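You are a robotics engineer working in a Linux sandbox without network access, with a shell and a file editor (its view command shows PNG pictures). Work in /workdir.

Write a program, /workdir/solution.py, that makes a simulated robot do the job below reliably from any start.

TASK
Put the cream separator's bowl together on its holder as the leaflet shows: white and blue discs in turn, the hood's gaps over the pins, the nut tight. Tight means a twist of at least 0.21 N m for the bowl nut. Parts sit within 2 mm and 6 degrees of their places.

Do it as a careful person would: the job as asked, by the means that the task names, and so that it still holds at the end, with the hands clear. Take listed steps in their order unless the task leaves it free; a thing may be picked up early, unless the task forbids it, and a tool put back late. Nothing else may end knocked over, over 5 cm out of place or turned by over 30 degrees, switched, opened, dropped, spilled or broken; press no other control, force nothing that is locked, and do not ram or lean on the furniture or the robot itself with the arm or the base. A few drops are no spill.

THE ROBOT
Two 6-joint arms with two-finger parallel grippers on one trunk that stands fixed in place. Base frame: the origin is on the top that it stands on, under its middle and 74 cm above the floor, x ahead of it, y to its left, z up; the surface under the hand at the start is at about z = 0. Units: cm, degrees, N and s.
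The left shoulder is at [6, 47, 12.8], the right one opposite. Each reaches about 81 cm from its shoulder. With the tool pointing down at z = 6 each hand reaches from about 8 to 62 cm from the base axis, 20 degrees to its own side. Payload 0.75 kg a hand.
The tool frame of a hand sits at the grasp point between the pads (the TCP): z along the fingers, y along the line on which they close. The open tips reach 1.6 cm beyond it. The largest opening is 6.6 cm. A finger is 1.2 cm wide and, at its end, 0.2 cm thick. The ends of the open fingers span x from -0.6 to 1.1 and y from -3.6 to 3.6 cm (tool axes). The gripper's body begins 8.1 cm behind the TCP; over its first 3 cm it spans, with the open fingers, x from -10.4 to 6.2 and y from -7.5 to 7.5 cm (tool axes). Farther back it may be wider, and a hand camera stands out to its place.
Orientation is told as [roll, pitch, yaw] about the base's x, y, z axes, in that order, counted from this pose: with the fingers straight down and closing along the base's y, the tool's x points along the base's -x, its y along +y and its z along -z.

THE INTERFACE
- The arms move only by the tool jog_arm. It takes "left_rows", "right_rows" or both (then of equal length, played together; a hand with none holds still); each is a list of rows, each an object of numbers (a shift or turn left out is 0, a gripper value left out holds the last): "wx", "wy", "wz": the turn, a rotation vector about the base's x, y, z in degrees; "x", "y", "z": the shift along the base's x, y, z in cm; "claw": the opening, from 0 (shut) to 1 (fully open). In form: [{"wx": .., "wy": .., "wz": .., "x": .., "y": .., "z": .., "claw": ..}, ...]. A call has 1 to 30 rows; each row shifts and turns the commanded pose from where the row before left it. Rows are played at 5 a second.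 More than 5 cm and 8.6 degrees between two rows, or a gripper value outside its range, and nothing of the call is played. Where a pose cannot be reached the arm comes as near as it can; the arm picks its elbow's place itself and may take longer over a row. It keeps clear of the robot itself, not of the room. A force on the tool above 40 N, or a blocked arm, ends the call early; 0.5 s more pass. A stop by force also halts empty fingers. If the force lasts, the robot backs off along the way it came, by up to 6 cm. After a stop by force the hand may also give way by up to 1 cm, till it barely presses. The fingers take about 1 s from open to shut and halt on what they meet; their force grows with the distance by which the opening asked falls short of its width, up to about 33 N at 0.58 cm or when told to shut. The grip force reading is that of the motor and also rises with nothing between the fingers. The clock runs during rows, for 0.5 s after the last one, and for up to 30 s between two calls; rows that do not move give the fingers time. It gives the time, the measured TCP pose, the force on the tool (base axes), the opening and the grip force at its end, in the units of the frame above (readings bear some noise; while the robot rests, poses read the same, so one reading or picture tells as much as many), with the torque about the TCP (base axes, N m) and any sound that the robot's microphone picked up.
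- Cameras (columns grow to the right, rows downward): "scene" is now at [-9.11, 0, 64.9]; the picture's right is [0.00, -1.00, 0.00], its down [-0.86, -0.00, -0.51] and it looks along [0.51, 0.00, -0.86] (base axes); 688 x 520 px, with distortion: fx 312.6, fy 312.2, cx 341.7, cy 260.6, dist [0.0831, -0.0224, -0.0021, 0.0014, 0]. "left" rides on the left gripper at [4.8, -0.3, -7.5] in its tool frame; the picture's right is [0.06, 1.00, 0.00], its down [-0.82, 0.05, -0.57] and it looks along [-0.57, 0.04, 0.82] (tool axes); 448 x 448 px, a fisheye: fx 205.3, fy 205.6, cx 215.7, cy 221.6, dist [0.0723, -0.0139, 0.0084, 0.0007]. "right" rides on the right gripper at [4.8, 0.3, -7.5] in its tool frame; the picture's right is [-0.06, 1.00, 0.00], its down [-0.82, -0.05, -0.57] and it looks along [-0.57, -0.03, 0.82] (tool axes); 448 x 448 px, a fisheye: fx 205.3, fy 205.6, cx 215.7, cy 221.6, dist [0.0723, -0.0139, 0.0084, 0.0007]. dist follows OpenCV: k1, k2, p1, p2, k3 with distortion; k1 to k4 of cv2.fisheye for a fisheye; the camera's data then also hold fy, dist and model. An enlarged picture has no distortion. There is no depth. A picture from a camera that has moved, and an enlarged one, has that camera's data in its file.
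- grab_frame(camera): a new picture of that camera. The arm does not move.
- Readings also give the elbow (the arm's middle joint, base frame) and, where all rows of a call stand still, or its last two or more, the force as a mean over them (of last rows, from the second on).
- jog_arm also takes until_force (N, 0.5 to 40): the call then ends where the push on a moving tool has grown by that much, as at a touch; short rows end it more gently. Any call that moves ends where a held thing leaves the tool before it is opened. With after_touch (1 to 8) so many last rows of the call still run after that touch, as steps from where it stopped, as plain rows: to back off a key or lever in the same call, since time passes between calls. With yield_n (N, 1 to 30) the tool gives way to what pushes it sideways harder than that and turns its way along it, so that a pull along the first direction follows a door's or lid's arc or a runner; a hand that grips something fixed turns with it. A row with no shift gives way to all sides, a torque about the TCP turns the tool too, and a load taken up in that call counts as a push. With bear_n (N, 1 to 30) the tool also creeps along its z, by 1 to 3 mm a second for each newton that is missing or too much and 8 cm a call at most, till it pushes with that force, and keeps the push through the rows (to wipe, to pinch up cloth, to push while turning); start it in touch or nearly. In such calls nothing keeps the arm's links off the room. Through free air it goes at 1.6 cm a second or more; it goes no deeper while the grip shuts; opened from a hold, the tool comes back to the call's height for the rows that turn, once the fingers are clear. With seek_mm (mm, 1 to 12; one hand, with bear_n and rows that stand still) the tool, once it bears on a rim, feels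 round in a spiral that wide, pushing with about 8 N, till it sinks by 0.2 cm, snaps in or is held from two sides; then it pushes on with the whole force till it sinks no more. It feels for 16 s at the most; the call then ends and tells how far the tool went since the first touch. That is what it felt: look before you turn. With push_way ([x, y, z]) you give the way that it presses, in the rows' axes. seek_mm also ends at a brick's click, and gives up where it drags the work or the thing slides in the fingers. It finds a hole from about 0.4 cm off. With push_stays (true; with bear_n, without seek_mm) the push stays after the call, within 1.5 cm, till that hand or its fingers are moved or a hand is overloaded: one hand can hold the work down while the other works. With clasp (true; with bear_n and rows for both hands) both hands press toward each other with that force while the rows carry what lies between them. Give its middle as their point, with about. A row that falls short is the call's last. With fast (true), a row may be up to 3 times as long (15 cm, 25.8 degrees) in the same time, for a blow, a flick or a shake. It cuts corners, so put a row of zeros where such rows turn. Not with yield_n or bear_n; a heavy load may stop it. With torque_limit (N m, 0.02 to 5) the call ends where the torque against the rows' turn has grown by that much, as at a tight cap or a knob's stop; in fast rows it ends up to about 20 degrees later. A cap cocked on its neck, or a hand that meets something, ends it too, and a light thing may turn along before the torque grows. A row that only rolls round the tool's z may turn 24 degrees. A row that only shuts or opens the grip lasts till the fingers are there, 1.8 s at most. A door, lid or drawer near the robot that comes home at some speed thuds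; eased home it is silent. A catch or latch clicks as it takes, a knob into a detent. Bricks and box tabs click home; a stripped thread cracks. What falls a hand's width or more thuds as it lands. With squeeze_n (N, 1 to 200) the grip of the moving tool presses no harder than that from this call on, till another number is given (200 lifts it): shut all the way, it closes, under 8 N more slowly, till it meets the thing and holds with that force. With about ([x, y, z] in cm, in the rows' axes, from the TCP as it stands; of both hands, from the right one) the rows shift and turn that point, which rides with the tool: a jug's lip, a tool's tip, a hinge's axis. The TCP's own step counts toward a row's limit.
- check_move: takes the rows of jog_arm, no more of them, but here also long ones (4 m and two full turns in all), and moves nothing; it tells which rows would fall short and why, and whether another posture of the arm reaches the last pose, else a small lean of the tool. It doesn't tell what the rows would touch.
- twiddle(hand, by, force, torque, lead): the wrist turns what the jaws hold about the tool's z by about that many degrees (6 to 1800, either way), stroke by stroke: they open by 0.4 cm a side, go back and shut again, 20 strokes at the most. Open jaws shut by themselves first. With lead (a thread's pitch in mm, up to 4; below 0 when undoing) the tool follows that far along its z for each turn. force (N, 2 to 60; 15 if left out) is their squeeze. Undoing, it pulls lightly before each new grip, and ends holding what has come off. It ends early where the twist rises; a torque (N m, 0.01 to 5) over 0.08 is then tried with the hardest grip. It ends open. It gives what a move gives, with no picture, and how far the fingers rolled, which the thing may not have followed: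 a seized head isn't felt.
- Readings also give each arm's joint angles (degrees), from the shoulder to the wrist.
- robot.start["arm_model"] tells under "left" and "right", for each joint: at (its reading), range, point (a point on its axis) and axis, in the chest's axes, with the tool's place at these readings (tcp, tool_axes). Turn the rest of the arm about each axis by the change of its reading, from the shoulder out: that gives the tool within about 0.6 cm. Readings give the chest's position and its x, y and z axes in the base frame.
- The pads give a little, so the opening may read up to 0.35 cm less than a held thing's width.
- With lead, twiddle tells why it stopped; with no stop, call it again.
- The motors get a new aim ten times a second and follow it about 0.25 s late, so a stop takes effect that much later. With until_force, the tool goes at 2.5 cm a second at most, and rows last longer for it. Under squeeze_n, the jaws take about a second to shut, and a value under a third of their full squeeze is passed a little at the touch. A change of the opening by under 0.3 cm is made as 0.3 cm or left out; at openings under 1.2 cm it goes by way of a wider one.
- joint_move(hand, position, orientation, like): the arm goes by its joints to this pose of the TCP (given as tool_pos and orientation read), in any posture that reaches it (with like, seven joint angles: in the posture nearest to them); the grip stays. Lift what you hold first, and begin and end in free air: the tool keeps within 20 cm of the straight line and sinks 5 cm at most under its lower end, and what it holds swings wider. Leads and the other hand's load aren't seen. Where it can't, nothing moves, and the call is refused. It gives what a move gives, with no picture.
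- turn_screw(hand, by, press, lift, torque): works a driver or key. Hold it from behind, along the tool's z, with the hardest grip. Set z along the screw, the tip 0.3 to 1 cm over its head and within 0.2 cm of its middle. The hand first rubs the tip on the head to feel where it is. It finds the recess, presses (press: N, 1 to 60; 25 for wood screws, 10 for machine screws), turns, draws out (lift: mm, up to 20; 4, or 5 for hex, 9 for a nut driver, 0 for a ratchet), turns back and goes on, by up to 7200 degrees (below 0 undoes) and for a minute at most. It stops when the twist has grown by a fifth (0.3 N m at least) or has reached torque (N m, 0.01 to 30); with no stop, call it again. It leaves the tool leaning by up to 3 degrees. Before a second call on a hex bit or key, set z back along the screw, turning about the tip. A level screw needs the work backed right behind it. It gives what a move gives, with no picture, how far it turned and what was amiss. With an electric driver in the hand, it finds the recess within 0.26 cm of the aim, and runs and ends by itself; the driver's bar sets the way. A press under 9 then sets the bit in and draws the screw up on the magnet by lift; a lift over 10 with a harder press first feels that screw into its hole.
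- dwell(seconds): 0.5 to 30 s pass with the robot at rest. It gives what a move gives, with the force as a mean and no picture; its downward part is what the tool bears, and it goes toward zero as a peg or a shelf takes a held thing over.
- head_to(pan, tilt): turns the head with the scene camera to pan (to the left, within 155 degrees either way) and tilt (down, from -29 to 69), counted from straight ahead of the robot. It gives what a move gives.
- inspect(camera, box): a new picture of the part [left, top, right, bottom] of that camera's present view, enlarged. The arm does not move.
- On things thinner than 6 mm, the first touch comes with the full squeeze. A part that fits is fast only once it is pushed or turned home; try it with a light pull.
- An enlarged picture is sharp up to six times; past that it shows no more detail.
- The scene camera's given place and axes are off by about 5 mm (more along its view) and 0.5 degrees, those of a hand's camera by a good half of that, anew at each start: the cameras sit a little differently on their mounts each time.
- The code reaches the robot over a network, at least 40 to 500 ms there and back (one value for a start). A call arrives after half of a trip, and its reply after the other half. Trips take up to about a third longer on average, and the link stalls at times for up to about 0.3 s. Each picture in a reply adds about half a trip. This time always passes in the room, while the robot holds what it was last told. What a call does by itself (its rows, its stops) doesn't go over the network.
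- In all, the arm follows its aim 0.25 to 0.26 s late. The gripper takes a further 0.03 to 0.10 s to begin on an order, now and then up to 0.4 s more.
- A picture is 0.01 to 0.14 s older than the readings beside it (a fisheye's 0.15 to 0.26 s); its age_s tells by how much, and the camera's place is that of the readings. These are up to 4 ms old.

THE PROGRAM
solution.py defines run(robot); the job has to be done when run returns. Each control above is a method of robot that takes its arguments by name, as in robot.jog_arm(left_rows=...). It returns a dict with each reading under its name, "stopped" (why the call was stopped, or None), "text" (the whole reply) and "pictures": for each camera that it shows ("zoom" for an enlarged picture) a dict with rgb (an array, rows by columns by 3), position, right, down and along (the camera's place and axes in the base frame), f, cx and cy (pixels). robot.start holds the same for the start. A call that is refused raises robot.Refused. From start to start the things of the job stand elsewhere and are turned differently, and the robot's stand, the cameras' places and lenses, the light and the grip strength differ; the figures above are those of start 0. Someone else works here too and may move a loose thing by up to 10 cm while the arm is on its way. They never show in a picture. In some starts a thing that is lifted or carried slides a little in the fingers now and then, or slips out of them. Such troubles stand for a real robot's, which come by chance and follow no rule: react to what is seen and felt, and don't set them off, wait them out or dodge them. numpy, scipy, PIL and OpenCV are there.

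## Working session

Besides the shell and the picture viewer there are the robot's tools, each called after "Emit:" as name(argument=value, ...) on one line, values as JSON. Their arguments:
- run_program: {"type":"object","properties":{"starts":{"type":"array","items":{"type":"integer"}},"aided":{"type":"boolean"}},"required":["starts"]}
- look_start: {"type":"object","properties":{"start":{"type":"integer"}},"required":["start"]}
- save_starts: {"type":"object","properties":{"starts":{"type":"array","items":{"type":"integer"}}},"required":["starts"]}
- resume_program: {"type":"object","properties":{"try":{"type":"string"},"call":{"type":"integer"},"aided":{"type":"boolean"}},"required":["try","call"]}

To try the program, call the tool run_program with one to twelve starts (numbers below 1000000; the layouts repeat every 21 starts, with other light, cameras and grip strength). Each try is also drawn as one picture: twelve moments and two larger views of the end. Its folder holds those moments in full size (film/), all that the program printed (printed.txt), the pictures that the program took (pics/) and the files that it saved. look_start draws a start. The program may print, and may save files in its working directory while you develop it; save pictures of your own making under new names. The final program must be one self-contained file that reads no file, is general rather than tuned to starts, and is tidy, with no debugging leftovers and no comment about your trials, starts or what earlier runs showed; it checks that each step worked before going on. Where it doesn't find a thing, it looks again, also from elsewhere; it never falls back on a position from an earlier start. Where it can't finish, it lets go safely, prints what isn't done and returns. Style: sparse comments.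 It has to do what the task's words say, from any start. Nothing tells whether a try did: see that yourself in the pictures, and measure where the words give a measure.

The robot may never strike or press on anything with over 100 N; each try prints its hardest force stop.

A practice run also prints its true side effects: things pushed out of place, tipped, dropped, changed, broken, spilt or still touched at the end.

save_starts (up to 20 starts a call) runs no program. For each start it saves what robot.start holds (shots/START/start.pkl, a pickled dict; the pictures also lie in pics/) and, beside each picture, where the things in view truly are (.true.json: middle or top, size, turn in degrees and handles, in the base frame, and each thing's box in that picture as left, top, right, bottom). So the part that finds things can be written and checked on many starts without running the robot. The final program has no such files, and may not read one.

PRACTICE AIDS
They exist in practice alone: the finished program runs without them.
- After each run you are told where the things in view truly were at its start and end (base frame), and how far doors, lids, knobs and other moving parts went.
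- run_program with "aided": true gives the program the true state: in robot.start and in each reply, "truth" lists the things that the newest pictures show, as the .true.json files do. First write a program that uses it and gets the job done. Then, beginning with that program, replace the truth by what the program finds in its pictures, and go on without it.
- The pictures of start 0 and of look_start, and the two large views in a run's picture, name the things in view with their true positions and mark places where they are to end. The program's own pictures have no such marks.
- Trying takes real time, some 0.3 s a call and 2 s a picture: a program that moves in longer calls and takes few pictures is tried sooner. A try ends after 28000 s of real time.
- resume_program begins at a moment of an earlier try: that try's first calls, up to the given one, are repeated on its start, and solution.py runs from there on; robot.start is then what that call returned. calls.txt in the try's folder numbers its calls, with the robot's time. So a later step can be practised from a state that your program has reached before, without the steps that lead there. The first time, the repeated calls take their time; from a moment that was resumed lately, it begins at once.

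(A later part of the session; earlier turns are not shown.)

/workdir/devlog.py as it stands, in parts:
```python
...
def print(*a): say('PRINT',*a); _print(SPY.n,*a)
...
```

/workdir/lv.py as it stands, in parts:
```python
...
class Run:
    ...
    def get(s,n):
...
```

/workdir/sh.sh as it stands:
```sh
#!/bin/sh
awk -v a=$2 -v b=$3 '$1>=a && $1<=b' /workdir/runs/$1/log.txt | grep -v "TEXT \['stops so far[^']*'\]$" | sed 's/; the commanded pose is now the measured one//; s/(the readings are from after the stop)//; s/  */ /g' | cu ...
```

```bash
cd /workdir && export OMP_NUM_THREADS=1 && python3 lv.py 021_start73 3 1.3 -23 -27 32 -37 -41 -52; python3 - <<'E'
from lv import *
R=Run('021_start73')
for n in range(28,40):
    c=R.calls[n]; r=c['r']
    if c['name']=='jog_arm': print(n,len(c['k']['left_rows']),r['left_tool_pos'],r['left_orientation'],r['left_wrist_force'],r['left_joint angles'],r['left_opening'],r['stopped'])
    else: print(n,c['name'],[ (t['centre'],t['tilt']) for t in r.get('truth') or [] if t['name']=='bowl base'])
print(R.calls[34]['k']['left_rows'][:6])
E
```

```text
28 8 [17.5, 55.79, 6.39] [-0.5, -5.0, 60.8] [0.7, -0.1, 3.8] [-35.0, -38.1, 0.0, 155.5, -2.0, 57.9, 26.7] 3.5 None
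29 grab_frame [([17.4, 55.6, 5.3], 0)]
30 2 [17.47, 55.78, 6.34] [-0.5, -4.8, 60.8] [1.9, -1.7, 4.5] [-35.1, -37.9, 0.0, 155.5, -1.9, 57.9, 26.6] 1.25 None
31 6 [16.68, 54.85, 9.24] [0.1, -1.9, 60.3] [-1.5, -3.6, -23.2] [-35.0, -42.0, 0.0, 151.2, -0.9, 69.2, 25.7] 1.25 None
32 grab_frame [([16.3, 54.4, 7.3], 29)]
33 inspect [([16.3, 54.4, 7.3], 29)]
34 30 [16.68, 54.58, 10.87] [-0.3, -1.4, 60.5] [-0.4, 2.4, 3.5] [-34.8, -43.5, 0.0, 148.6, -0.4, 73.5, 25.7] 0.0 stopped in row 4 (left hand): the force on the tool passed its limit at 40 N (the readings are from after the stop); the commanded pose is now the measured one
35 1 [16.73, 54.5, 10.8] [-0.4, -1.2, 60.6] [-0.9, -2.3, -0.5] [-34.8, -43.4, 0.0, 148.7, -0.1, 73.4, 25.7] 0.0 None
36 grab_frame [([18.0, 56.6, 5.3], 0)]
37 1 [16.76, 54.45, 10.77] [-0.5, -1.0, 60.6] [-0.6, -1.4, -1.3] [-34.8, -43.2, 0.0, 148.7, 0.1, 73.5, 25.7] 0.0 None
38 2 [16.77, 54.45, 10.78] [-0.5, -1.0, 60.6] [0.5, -0.2, 0.3] [-34.8, -43.2, 0.0, 148.7, 0.1, 73.5, 25.7] 3.5 None
39 13 [29.06, 55.21, 24.08] [-0.7, 0.1, 20.5] [-5.1, -0.9, -5.7] [-20.2, -21.5, 0.0, 109.3, 0.7, 92.4, 0.3] 3.5 None
[{'wx': -2.177949106029959, 'wy': 2.020751018483473, 'wz': -0.2312348315612464, 'x': -0.8059247665423612, 'y': -0.8378241276687532, 'z': -0.6471693872067057}, {'wx': -0.06560741176228517, 'wy': -0.05921477370286639, 'wz': -0.0021453643183118876, 'x': -0.013410684330423805, 'y': -0.04698708747720559, 'z': 1.30284011894042}, {'wx': -2.1215874499996834e-05, 'wy': -0.012278859328441843, 'wz': -0.03273137611924583, 'x': -0.03835613815289207, 'y': -0.030825666874342517, 'z': 1.6878056463480569}, {'wx': 3.816723930172947e-05, 'wy': -0.008081560373455999, 'wz': -0.031171582631320464, 'x': -0.038223118070611406, 'y': -0.02965134932713198, 'z': 1.6815462900158025}, {'wx':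 6.202091061135855e-05, 'wy': -0.003766700112592796, 'wz': -0.02300024306087349, 'x': -0.029096680673156072, 'y': -0.02196034484729381, 'z': 1.2897880744540764}, {'wx': 3.1616590381641635e-05, 'wy': -0.0009711222665006484, 'wz': -0.008978040435045569, 'x': -0.011538019180033388, 'y': -0.00857454840017624, 'z': 0.515097958151653}]
```

View /workdir/pics/a.png

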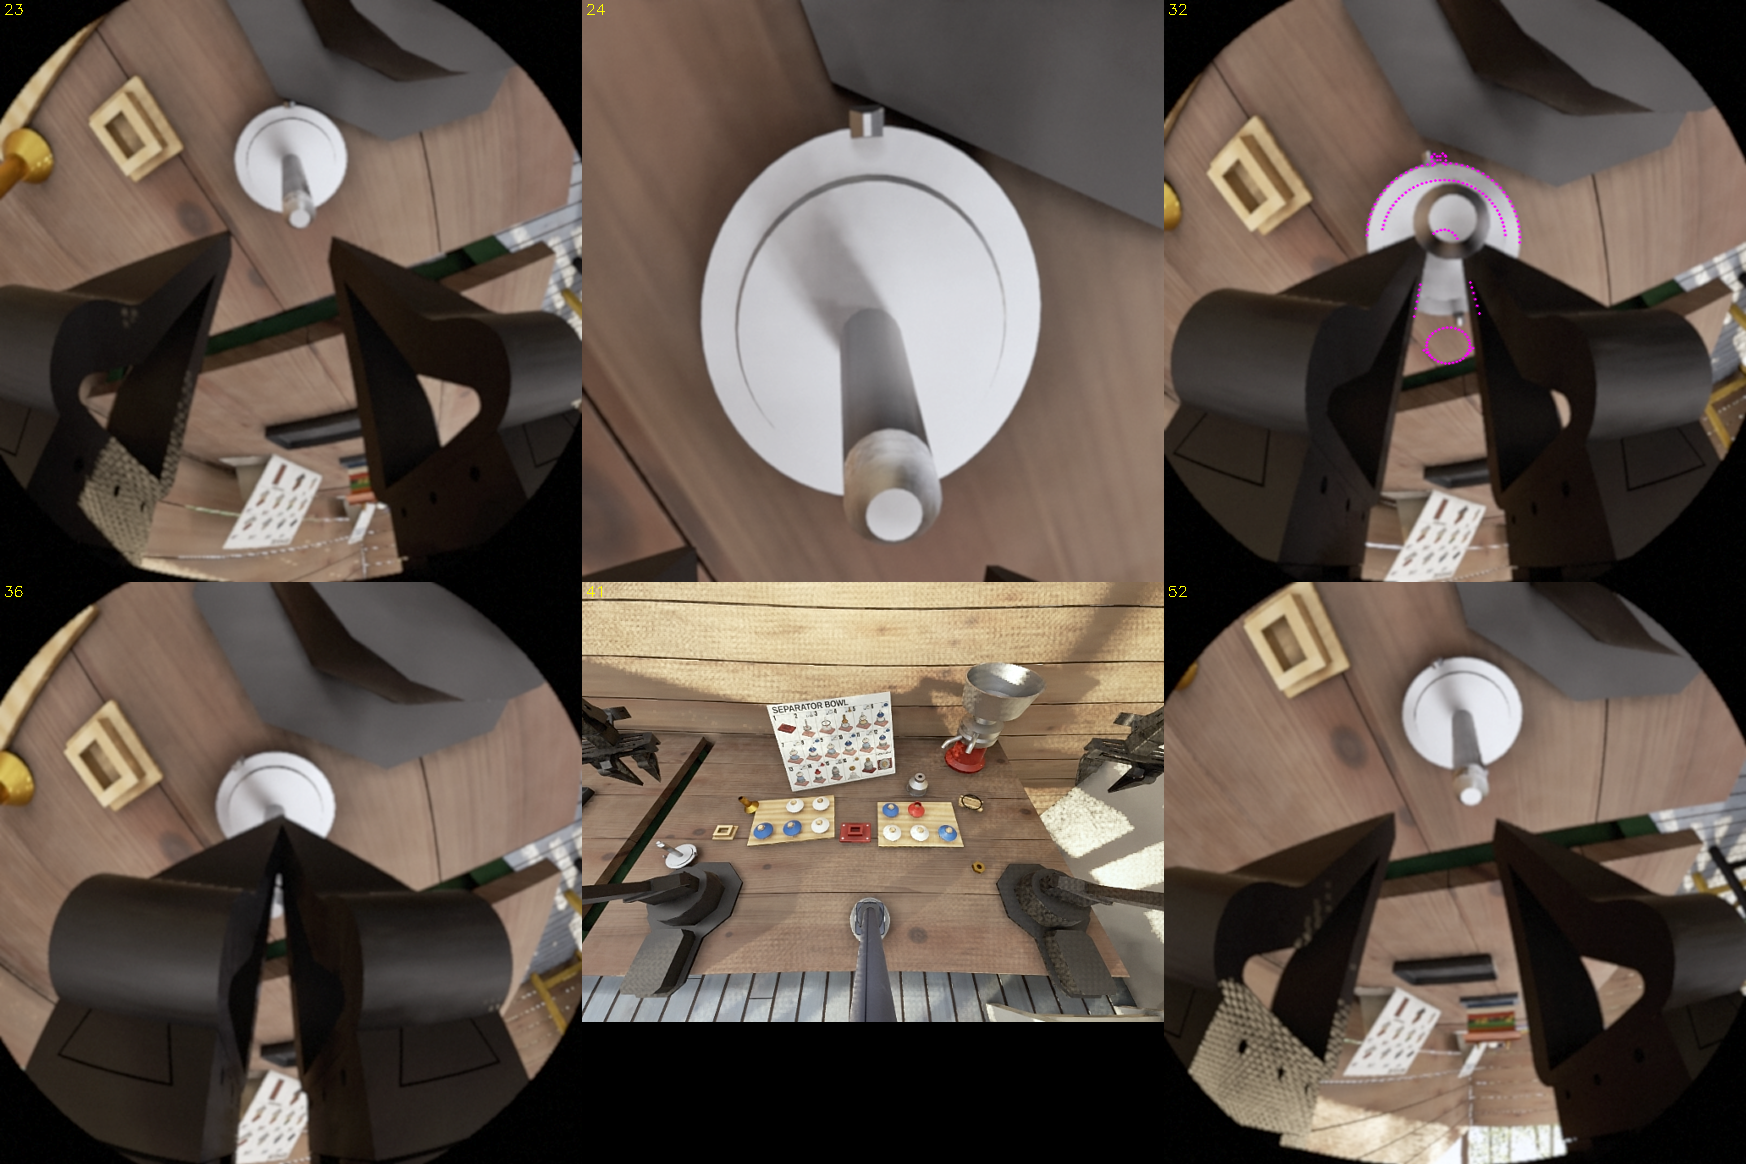

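```bash
cd /workdir && ./sh.sh 021_start77 600 744 200 | grep -v "claw\|watch" | head -70
```

```text
602 980s roll 300 twist -159 2.99 [-1.5, -3.9, -0.4] [0.12, -0.23, 0.11]
606 991s roll -300 twist 141 6.59 [0.4, -0.1, -1.5] [-0.02, -0.08, -0.1]
608 991s nut nut s0.95 L0.86 [26.51 -4.9 11.06] y115 t0.6 true [26.5, -5.0, 11.7] err [0. 0.09 0.01] y175 t0
612 1007s roll 301 twist -159 2.99 [-0.7, -4.1, -0.7] [0.1, -0.23, 0.09]
616 1018s roll -300 twist 140 6.59 [3.7, 7.4, 1.4] [-0.08, -0.05, -0.06]
618 1018s nut nut s0.95 L0.84 [26.52 -4.89 10.94] y174 t0.6 true [26.5, -5.0, 11.6] err [ 0.01 0.1 -0.01] y-125 t0
622 1022s nut nut s0.92 L0.83 [26.51 -4.85 10.94] y175 t0.8 true [26.5, -5.0, 11.6] err [ 0. 0.15 -0.01] y-125 t0
626 1027s nut nut s0.91 L0.82 [26.5 -4.87 10.91] y175 t0.7 true [26.5, -5.0, 11.6] err [-0.01 0.13 -0.04] y-125 t0
630 1042s roll 301 twist -159 2.99 [2.2, 2.3, -0.5] [0.08, -0.2, 0.15]
634 1053s roll -300 twist 140 6.59 [3.1, 4.5, -0.6] [-0.12, -0.03, -0.07]
636 1053s nut nut s0.97 L0.84 [26.51 -4.9 10.82] y-126 t0.6 true [26.5, -5.0, 11.5] err [-0. 0.1 -0.03] y-65 t0
640 1058s nut nut s0.96 L0.81 [26.5 -4.86 10.79] y-126 t0.5 true [26.5, -5.0, 11.5] err [-0.01 0.13 -0.06] y-65 t0
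644 1062s nut nut s0.90 L0.85 [26.51 -4.86 10.76] y-125 t0.5 true [26.5, -5.0, 11.5] err [ 0. 0.14 -0.09] y-65 t0
648 1067s nut nut s0.93 L0.83 [26.5 -4.86 10.78] y-125 t0.5 true [26.5, -5.0, 11.5] err [-0.01 0.14 -0.07] y-65 t0
651 1075s TEXT ['stopped in row 13 (right hand): the torque grew by the amount asked']
651 1075s roll 301 twist 50 2.99 [-1.4, -2.6, -0.3] [0.09, -0.01, -0.19]
654 1080s roll 60 twist -7 6.58 [-0.4, -3.0, -1.9] [0.04, -0.06, 0.04]
656 1080s nut nut s0.96 L0.85 [26.56 -4.79 10.81] y145 t0.7 true [26.5, -5.0, 11.4] err [0.05 0.21 0.06] y-155 t0
660 1086s nut nut s0.94 L0.83 [26.6 -4.78 10.77] y145 t0.8 true [26.5, -5.0, 11.4] err [0.09 0.22 0.02] y-155 t0
662 1087s nut nut s0.89 L0.85 [26.61 -4.79 10.75] y144 t0.9 true [26.5, -5.0, 11.4] err [0.1 0.21 0. ] y-155 t0
665 1092s roll 3 twist -12 2.98 [3.4, 6.1, 1.2] [-0.06, 0.17, 0.1]
666 1093s roll 3 twist -15 2.98 [-2.5, -3.4, 0.7] [0.38, 0.09, 0.22]
667 1094s roll 3 twist -17 2.98 [0.1, -0.3, -0.5] [0.1, -0.15, 0.49]
668 1096s roll 3 twist -20 2.98 [1.1, 0.4, -0.5] [0.02, 0.15, 0.54]
669 1097s roll 3 twist -23 3.01 [-0.6, -2.3, 0.5] [0.1, -0.12, 0.46]
670 1099s roll 3 twist -26 3.06 [-1.7, -6.5, -0.3] [0.16, -0.1, 0.47]
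671 1100s roll 3 twist -29 3.09 [-2.3, -4.2, 0.3] [0.09, 0.06, 0.43]
672 1102s roll 3 twist -32 3.12 [-3.4, -8.4, 0.8] [0.11, 0.04, 0.38]
673 1103s roll 3 twist -35 3.14 [-0.8, -3.7, -0.5] [-0.21, 0.06, 0.47]
674 1105s roll 3 twist -38 3.17 [-3.1, -5.0, -0.2] [-0.08, 0.03, 0.44]
675 1106s roll 3 twist -41 3.17 [-5.6, -9.7, -0.6] [0.07, -0.01, 0.35]
676 1108s roll 3 twist -44 3.1 [-4.9, -10.4, -0.2] [0.12, 0.03, 0.65]
681 1112s nut nut s0.26 L0.58 [26.22 -4.91 11.36] y121 t1.1 true [26.5, -5.0, 11.4] err [-0.27 0.1 0.61] y-166 t0
681 1112s PRINT Setback: the nut is tight but not down on the hood
687 1124s nut nut s1.00 L0.87 [26.51 -4.89 10.77] y133 t0.7 true [26.5, -5.0, 11.4] err [-0. 0.11 0.02] y-166 t0
695 1135s nut nut s0.96 L0.83 [26.51 -4.86 10.79] y133 t0.6 true [26.5, -5.0, 11.4] err [-0. 0.13 0.04] y-166 t0
699 1139s nut nut s0.94 L0.84 [26.49 -4.87 10.74] y133 t0.6 true [26.5, -5.0, 11.4] err [-0.01 0.12 -0.01] y-166 t0
701 1141s nut nut s0.94 L0.83 [26.5 -4.87 10.73] y133 t0.5 true [26.5, -5.0, 11.4] err [-0.01 0.13 -0.02] y-166 t0
704 1145s TEXT ['stopped in row 2 (right hand): the torque grew by the amount asked']
704 1145s roll 319 twist 158 3.01 [1.2, 2.9, 0.8] [0.02, -0.1, -0.11]
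707 1153s roll 180 twist -23 6.59 [-1.7, -4.0, -0.4] [-0.05, -0.04, 0.08]
709 1153s nut nut s0.99 L0.82 [26.58 -4.76 10.77] y134 t0.7 true [26.5, -5.0, 11.4] err [0.07 0.23 0.02] y-166 t0
713 1158s nut nut s0.92 L0.83 [26.59 -4.8 10.77] y133 t0.8 true [26.5, -5.0, 11.4] err [0.08 0.19 0.02] y-166 t0
716 1163s roll 3 twist -22 2.98 [1.0, 2.2, -0.2] [-0.11, 0.14, 0.51]
717 1164s roll 3 twist -25 3.01 [-2.1, -7.2, 0.2] [0.1, -0.12, 0.48]
718 1166s roll 3 twist -28 3.06 [0.2, -0.1, 0.7] [-0.08, -0.08, 0.52]
719 1167s roll 3 twist -31 3.09 [-0.1, -3.7, 0.6] [-0.1, -0.11, 0.5]
720 1168s roll 3 twist -35 3.14 [1.9, 4.9, 4.2] [-0.19, 0.1, 0.46]
721 1170s roll 3 twist -38 3.17 [-0.1, 1.1, 1.5] [-0.02, -0.02, 0.51]
722 1171s roll 3 twist -40 3.18 [0.4, 0.5, 2.1] [-0.15, 0.0, 0.44]
725 1176s roll -60 twist 19 6.58 [4.0, 8.3, 1.6] [-0.08, 0.01, -0.07]
727 1176s nut nut s0.97 L0.79 [26.52 -4.74 10.84] y132 t0.6 true [26.5, -5.0, 11.4] err [0.01 0.25 0.09] y-168 t0
731 1182s nut nut s0.95 L0.83 [26.53 -4.74 10.7 ] y132 t0.7 true [26.5, -5.0, 11.4] err [ 0.02 0.26 -0.05] y-168 t0
733 1184s nut nut s0.92 L0.81 [26.54 -4.73 10.71] y132 t0.8 true [26.5, -5.0, 11.4] err [ 0.03 0.27 -0.04] y-168 t0
736 1188s roll 3 twist 36 2.98 [2.6, 2.7, -0.5] [0.05, -0.08, 0.51]
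737 1190s roll 3 twist 34 3.02 [1.1, 0.8, 0.8] [0.09, -0.03, 0.56]
742 1194s nut nut s0.96 L0.80 [26.52 -4.77 10.8 ] y132 t0.8 true [26.5, -5.0, 11.4] err [0.01 0.23 0.05] y-168 t0
```

```bash
cd /workdir && ./sh.sh 021_start79 150 190 230 | grep -v "claw"; echo ...; ./sh.sh 021_start79 440 600 230 | grep -v "claw\|CHECK"
```

```text
150 297s CHECK right hand would fall short: row 15, 16, 17, 18, 19, 20, 21, 22, 23, 24, 25, 26, 27, 28 (row 15: the arm would meet the other arm; short by 1.2 cm and 1.0 degrees; no clear posture reaches the last pose from here; i
150 297s unreachable right -50 [56. 66.] [24.22 2.69 3.62]
151 297s grip white disc left twist -53 lean 30
153 305s sight 2.5 white disc s0.88 L0.88 [24.07 3.41 1.64] y-0 t0.8 true [24.5, 2.1, 3.0] err [-0.44 1.3 -0.36] y-96 t0
154 305s CHECK right hand would fall short: row 23, 24, 25, 26, 27, 28 (row 23: the arm would meet the other arm; short by 2.7 cm and 0.0 degrees; no clear posture reaches the last pose from here; it does with the tool turned by [
154 305s unreachable right -40 [51. 56.] [23.93 3.33 2.88]
155 305s CHECK right hand would fall short: row 21, 22, 23, 24, 25, 26, 27 (row 21: the arm would meet the other arm; short by 1.7 cm and 0.0 degrees; no clear posture reaches the last pose from here; it does with the tool turned 
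155 305s unreachable right 50 [55. 66.] [24.13 3.27 2.88]
156 305s CHECK right hand would fall short: row 21, 22, 23, 24, 25, 26, 27 (row 21: the arm would meet the other arm; short by 3.0 cm and 0.0 degrees; no clear posture reaches the last pose from here; it does with the tool turned 
156 305s unreachable right 60 [60. 76.] [24.15 3.29 2.88]
157 305s CHECK right hand would fall short: row 20, 21, 22, 23, 24, 25, 26 (row 20: the arm would meet the other arm; short by 3.1 cm and 0.0 degrees; no clear posture reaches the last pose from here; it does with the tool turned 
157 305s unreachable right -30 [60. 35.] [24.04 3.38 2.87]
158 305s grip white disc left twist -53 lean 30
162 313s sight 0.8 white disc s0.79 L0.68 [24.02 3.52 1.74] y0 t1.5 true [24.5, 2.1, 3.0] err [-0.5 1.41 -0.26] y-96 t0
167 320s picked 5.93 ('white disc s0.69 L0.63 [23.82 3.46 5.69] y-0 t1.0 true [24.3, 2.2, 7.1] err [-0.49 1.25 -0.41] y-96 t0', array([0.26, 0.01, 1.27]))
169 326s watch#169 seen 448 sup 0.73 jump 0.2 [ 0.03 -0.03 0.14] | held white disc s0.69 L0.66 [21.57 -9.31 13.5 ] y46 t0.1 true [21.6, -10.0, 14.5] err [-0.04 0.69 -0. ] y-48 t1
172 330s watch#172 seen 445 sup 0.73 jump 0.2 [ 0.05 -0.04 0.15] | held white disc s0.72 L0.65 [21.63 -9.49 12.43] y46 t0.6 true [21.7, -10.2, 13.4] err [-0.08 0.7 0.03] y-48 t1
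174 334s watch#174 seen 475 sup 0.62 jump 0.3 [ 0.14 -0.41 -0.13] | held white disc s0.35 L0.30 [21.32 -8.9 4.81] y46 t17.2 true [21.6, -10.0, 6.2] err [-0.35 1.39 -0.43] y-59 t8
174 334s lowered to 4.20 (0, 0, 0): 4.81 [-0.3, -3.6, 4.7]
174 334s PRINT Setback: the white disc has slid too far in the fingers
184 352s put back [24.02 3.52 1.74] 2
184 352s PRINT Setback: the white disc needs another grip
188 356s grip white disc right twist -10 lean 20
...
443 794s sight 0.8 white disc s0.81 L0.70 [24.67 13.31 1.44] y1 t2.1 true [25.4, 11.2, 3.0] err [-0.75 2.09 -0.56] y-96 t0
447 799s picked 5.92 ('white disc s0.76 L0.71 [24.49 13.13 5.44] y1 t1.9 true [25.2, 11.4, 7.3] err [-0.73 1.7 -0.86] y-96 t0', array([0.17, 0.01, 1.35]))
449 804s watch#449 seen 328 sup 0.75 jump 0.1 [-0. -0.11 0.1 ] | held white disc s0.69 L0.61 [21.53 -9.69 13.2 ] y16 t0.4 true [21.6, -10.4, 14.3] err [-0.08 0.72 -0.1 ] y-79 t0
453 809s watch#453 seen 346 sup 0.56 jump 0.1 [-0.03 -0.06 0.14] | held white disc s0.74 L0.63 [21.54 -9.37 12.38] y16 t0.5 true [21.6, -10.1, 13.4] err [-0.06 0.73 -0.02] y-79 t1
458 815s watch#458 seen 357 sup 0.49 jump 0.1 [-0.05 -0.05 0.05] | held white disc s0.73 L0.63 [21.57 -9.48 12.35] y16 t0.3 true [21.7, -10.3, 13.5] err [-0.13 0.83 -0.15] y-79 t0
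460 819s watch#460 seen 463 sup 0.58 jump 0.1 [ 0.02 -0.11 -0.09] | held white disc s0.65 L0.69 [21.58 -9.7 7.49] y16 t1.1 true [21.7, -10.7, 8.6] err [-0.12 0.98 -0.11] y-80 t5
460 819s lowered to 6.24 (0, 0, 0): 7.49 [-1.0, 0.5, 10.0]
462 821s watch#462 seen 350 sup 0.42 jump 0.1 [-0.02 -0.05 0.02] | held white disc s0.70 L0.65 [21.48 -9.43 12.49] y15 t3.2 true [21.6, -10.3, 13.7] err [-0.13 0.81 -0.21] y-80 t3
465 825s watch#465 seen 358 sup 0.46 jump 0.0 [-0.03 -0.02 -0. ] | held white disc s0.77 L0.70 [21.56 -9.4 12.41] y15 t0.1 true [21.7, -10.4, 13.6] err [-0.14 1. -0.19] y-81 t1
467 828s watch#467 seen 511 sup 0.54 jump 0.1 [0.03 0.02 0.09] | held white disc s0.57 L0.62 [21.56 -9.58 7.79] y17 t2.1 true [21.6, -10.9, 8.6] err [-0.07 1.3 0.19] y-81 t6
467 828s lowered to 6.24 (0, 0, 0): 7.79 [-0.2, 0.6, 10.0]
468 831s PRINT Setback: the white disc does not go down to its seat
473 835s watch#473 seen 363 sup 0.46 jump 0.0 [-0.03 -0.06 -0. ] | held white disc s0.60 L0.61 [21.59 -9.38 13.29] y17 t0.8 true [21.7, -10.4, 14.5] err [-0.11 1. -0.21] y-82 t2
476 839s watch#476 seen 387 sup 0.47 jump 0.0 [-0.02 -0.04 0.02] | held white disc s0.67 L0.68 [21.57 -9.42 12.37] y17 t2.4 true [21.7, -10.3, 13.5] err [-0.13 0.92 -0.13] y-84 t1
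479 843s watch#479 seen 378 sup 0.48 jump 0.0 [-0.03 -0.02 -0.01] | held white disc s0.64 L0.64 [21.53 -9.47 12.43] y17 t0.3 true [21.6, -10.4, 13.6] err [-0.07 0.93 -0.17] y-84 t1
481 846s watch#481 seen 523 sup 0.46 jump 0.1 [ 0.02 -0.02 0.01] | held white disc s0.46 L0.53 [21.61 -9.63 7.74] y17 t5.9 true [21.6, -10.8, 8.5] err [0.01 1.07 0.23] y-82 t14
481 846s lowered to 6.24 (0, 0, 0): 7.74 [1.1, 4.8, 8.4]
483 849s watch#483 seen 421 sup 0.48 jump 0.1 [-0.03 -0.03 0.05] | held white disc s0.64 L0.67 [21.37 -9.37 12.38] y16 t2.2 true [21.5, -10.7, 13.4] err [-0.17 1.33 -0.02] y-83 t6
485 851s watch#485 seen 404 sup 0.47 jump 0.1 [-0.02 0. 0.07] | held white disc s0.61 L0.67 [21.57 -9.47 12.26] y15 t0.1 true [21.6, -10.8, 13.3] err [-0.03 1.33 -0.04] y-85 t6
486 855s TEXT ['stopped in row 8 (left hand): the held thing left the tool']
486 855s lowered to 6.24 (0, 0, 0): None [0.1, 0.2, 0.1]
486 855s PRINT Setback: the left arm was stopped: stopped in row 8 (left hand): the held thing left the tool
492 862s watch#492 seen 71 sup 0.80 jump 0.1 [ 0.03 -0.54 0.29]
492 862s seated True white disc s0.95 L0.95 [21.57 -9.34 5.71] y16 t0.3 true [21.5, -10.0, 6.6] err [0.07 0.67 0.11] y-79 t0 sup 0.9848484848484849
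493 862s grip blue disc left twist 2 lean 20
495 870s sight 2.5 blue disc s0.90 L0.89 [46.6 25.84 -0.39] y0 t0.7 true [47.8, 25.5, 1.0] err [-1.21 0.33 -0.39] y146 t0
496 870s grip blue disc left twist -2 lean 20
498 874s sight 2.5 blue disc s0.88 L0.91 [46.49 25.67 -0.41] y-0 t0.7 true [47.8, 25.5, 1.0] err [-1.32 0.17 -0.41] y146 t0
499 874s grip blue disc left twist -2 lean 20
505 885s sight 0.8 blue disc s0.84 L0.85 [46.3 25.76 -0.04] y-0 t0.9 true [47.8, 25.5, 1.0] err [-1.52 0.26 -0.04] y146 t0
511 893s picked 5.86 ('blue disc s0.85 L0.81 [46.23 25.44 3.3 ] y-0 t0.9 true [47.7, 25.3, 4.6] err [-1.48 0.15 -0.3 ] y145 t0', array([0.45, 0.02, 1.88]))
512 899s TEXT ['stopped in row 20 (left hand): the held thing left the tool']
512 899s PRINT Setback: the left arm was stopped: stopped in row 20 (left hand): the held thing left the tool
526 913s survey 0 [21.56 -9.46 0. ] hood 0.69 [ 31.3 -46.4 1.7] t14 nut 0.84 [ 44.8 -35.2 0. ] t0 blue disc 0.91 [37.1 12.3 -0.1] t0 5
526 913s PRINT Setback: the blue disc is not in its seat
529 919s grip blue disc left twist -2 lean 20
532 928s sight 2.5 blue disc s0.95 L0.90 [35.92 12.25 -0.37] y-0 t0.3 true [36.9, 11.4, 1.0] err [-0.99 0.86 -0.37] y140 t0
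533 928s grip blue disc left twist -1 lean 20
539 938s sight 0.8 blue disc s0.90 L0.85 [35.86 12.42 -0.06] y-0 t0.5 true [36.9, 11.4, 1.0] err [-1.04 1.03 -0.06] y140 t0
545 947s picked 5.83 ('blue disc s0.89 L0.83 [36.21 12.53 3.68] y0 t0.9 true [37.3, 11.6, 5.0] err [-1.1 0.93 -0.32] y141 t0', array([0.42, 0.01, 1.84]))
547 954s watch#547 seen 263 sup 0.49 jump 0.1 [-0.01 0.05 -0.06] | held blue disc s0.73 L0.72 [21.58 -9.78 12.32] y-25 t0.1 true [21.6, -10.2, 13.4] err [-0.01 0.42 -0.08] y116 t1
552 960s watch#552 seen 267 sup 0.53 jump 0.1 [-0.01 0.02 -0.01] | held blue disc s0.80 L0.72 [21.62 -9.54 12.18] y-25 t0.2 true [21.6, -9.9, 13.2] err [ 0.02 0.36 -0.02] y116 t1
557 966s watch#557 seen 257 sup 0.69 jump 0.1 [-0.01 0.06 -0.09] | held blue disc s0.78 L0.72 [21.52 -9.28 12.4 ] y-25 t0.2 true [21.5, -9.7, 13.6] err [ 0.01 0.42 -0.2 ] y116 t1
562 972s watch#562 seen 267 sup 0.55 jump 0.1 [ 0.01 0.02 -0.03] | held blue disc s0.78 L0.71 [21.56 -9.45 12.2 ] y-25 t0.3 true [21.5, -9.8, 13.3] err [ 0.06 0.34 -0.1 ] y116 t1
564 975s watch#564 seen 431 sup 0.69 jump 0.1 [ 0.06 -0.05 -0.05] | held blue disc s0.91 L0.84 [21.53 -9.34 6.34] y-25 t0.3 true [21.5, -9.9, 7.4] err [ 0.03 0.55 -0.06] y116 t1
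564 975s lowered to 6.48 (0, 0, 0): 6.34 [0.4, -2.4, 2.9]
568 981s watch#568 seen 225 sup 0.78 jump 0.2 [ 0.02 0.2 -0.02]
568 981s seated True blue disc s0.74 L0.74 [21.55 -9.33 5.92] y-25 t0.3 true [21.5, -9.9, 7.0] err [ 0.05 0.57 -0.08] y116 t0 sup 0.896551724137931
569 981s unreachable right -20 [43. 31.] [23.9 3.39 2.97]
570 981s unreachable right 40 [50. 54.] [24.05 3.36 2.98]
571 981s unreachable right -51 [55. 68.] [23.85 3.45 2.97]
572 981s unreachable right 70 [64. 85.] [24.11 3.41 2.98]
573 981s unreachable right -61 [60. 78.] [23.85 3.48 2.97]
574 981s unreachable right -10 [57. 13.] [23.98 3.48 2.97]
575 981s grip white disc left twist -23 lean 30
577 988s sight 2.5 white disc s0.42 L0.36 [23.27 2.78 2.3 ] y0 t2.0 true [24.3, 1.7, 3.4] err [-1.04 1.05 -0.1 ] y-105 t32
577 988s picked 6.6 None
577 988s PRINT Setback: the white disc is not where it was seen
590 1003s survey 0 [21.56 -9.46 0. ] hood 0.69 [ 31.3 -46.4 1.7] t14 nut 0.84 [ 44.8 -35.2 0. ] t0 white disc 0.68 [ 46.8 -10.5 3.2] t46 4
598 1016s survey 25 [21.56 -9.46 0. ] hood 0.69 [ 31.3 -46.4 1.7] t14 nut 0.84 [ 44.8 -35.2 0. ] t0 white disc 0.85 [ 46.4 -10.5 3.3] t49 4
598 1016s grip white disc None
598 1016s picked 6.6 None
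598 1016s PRINT Setback: the white disc lies out of reach
```

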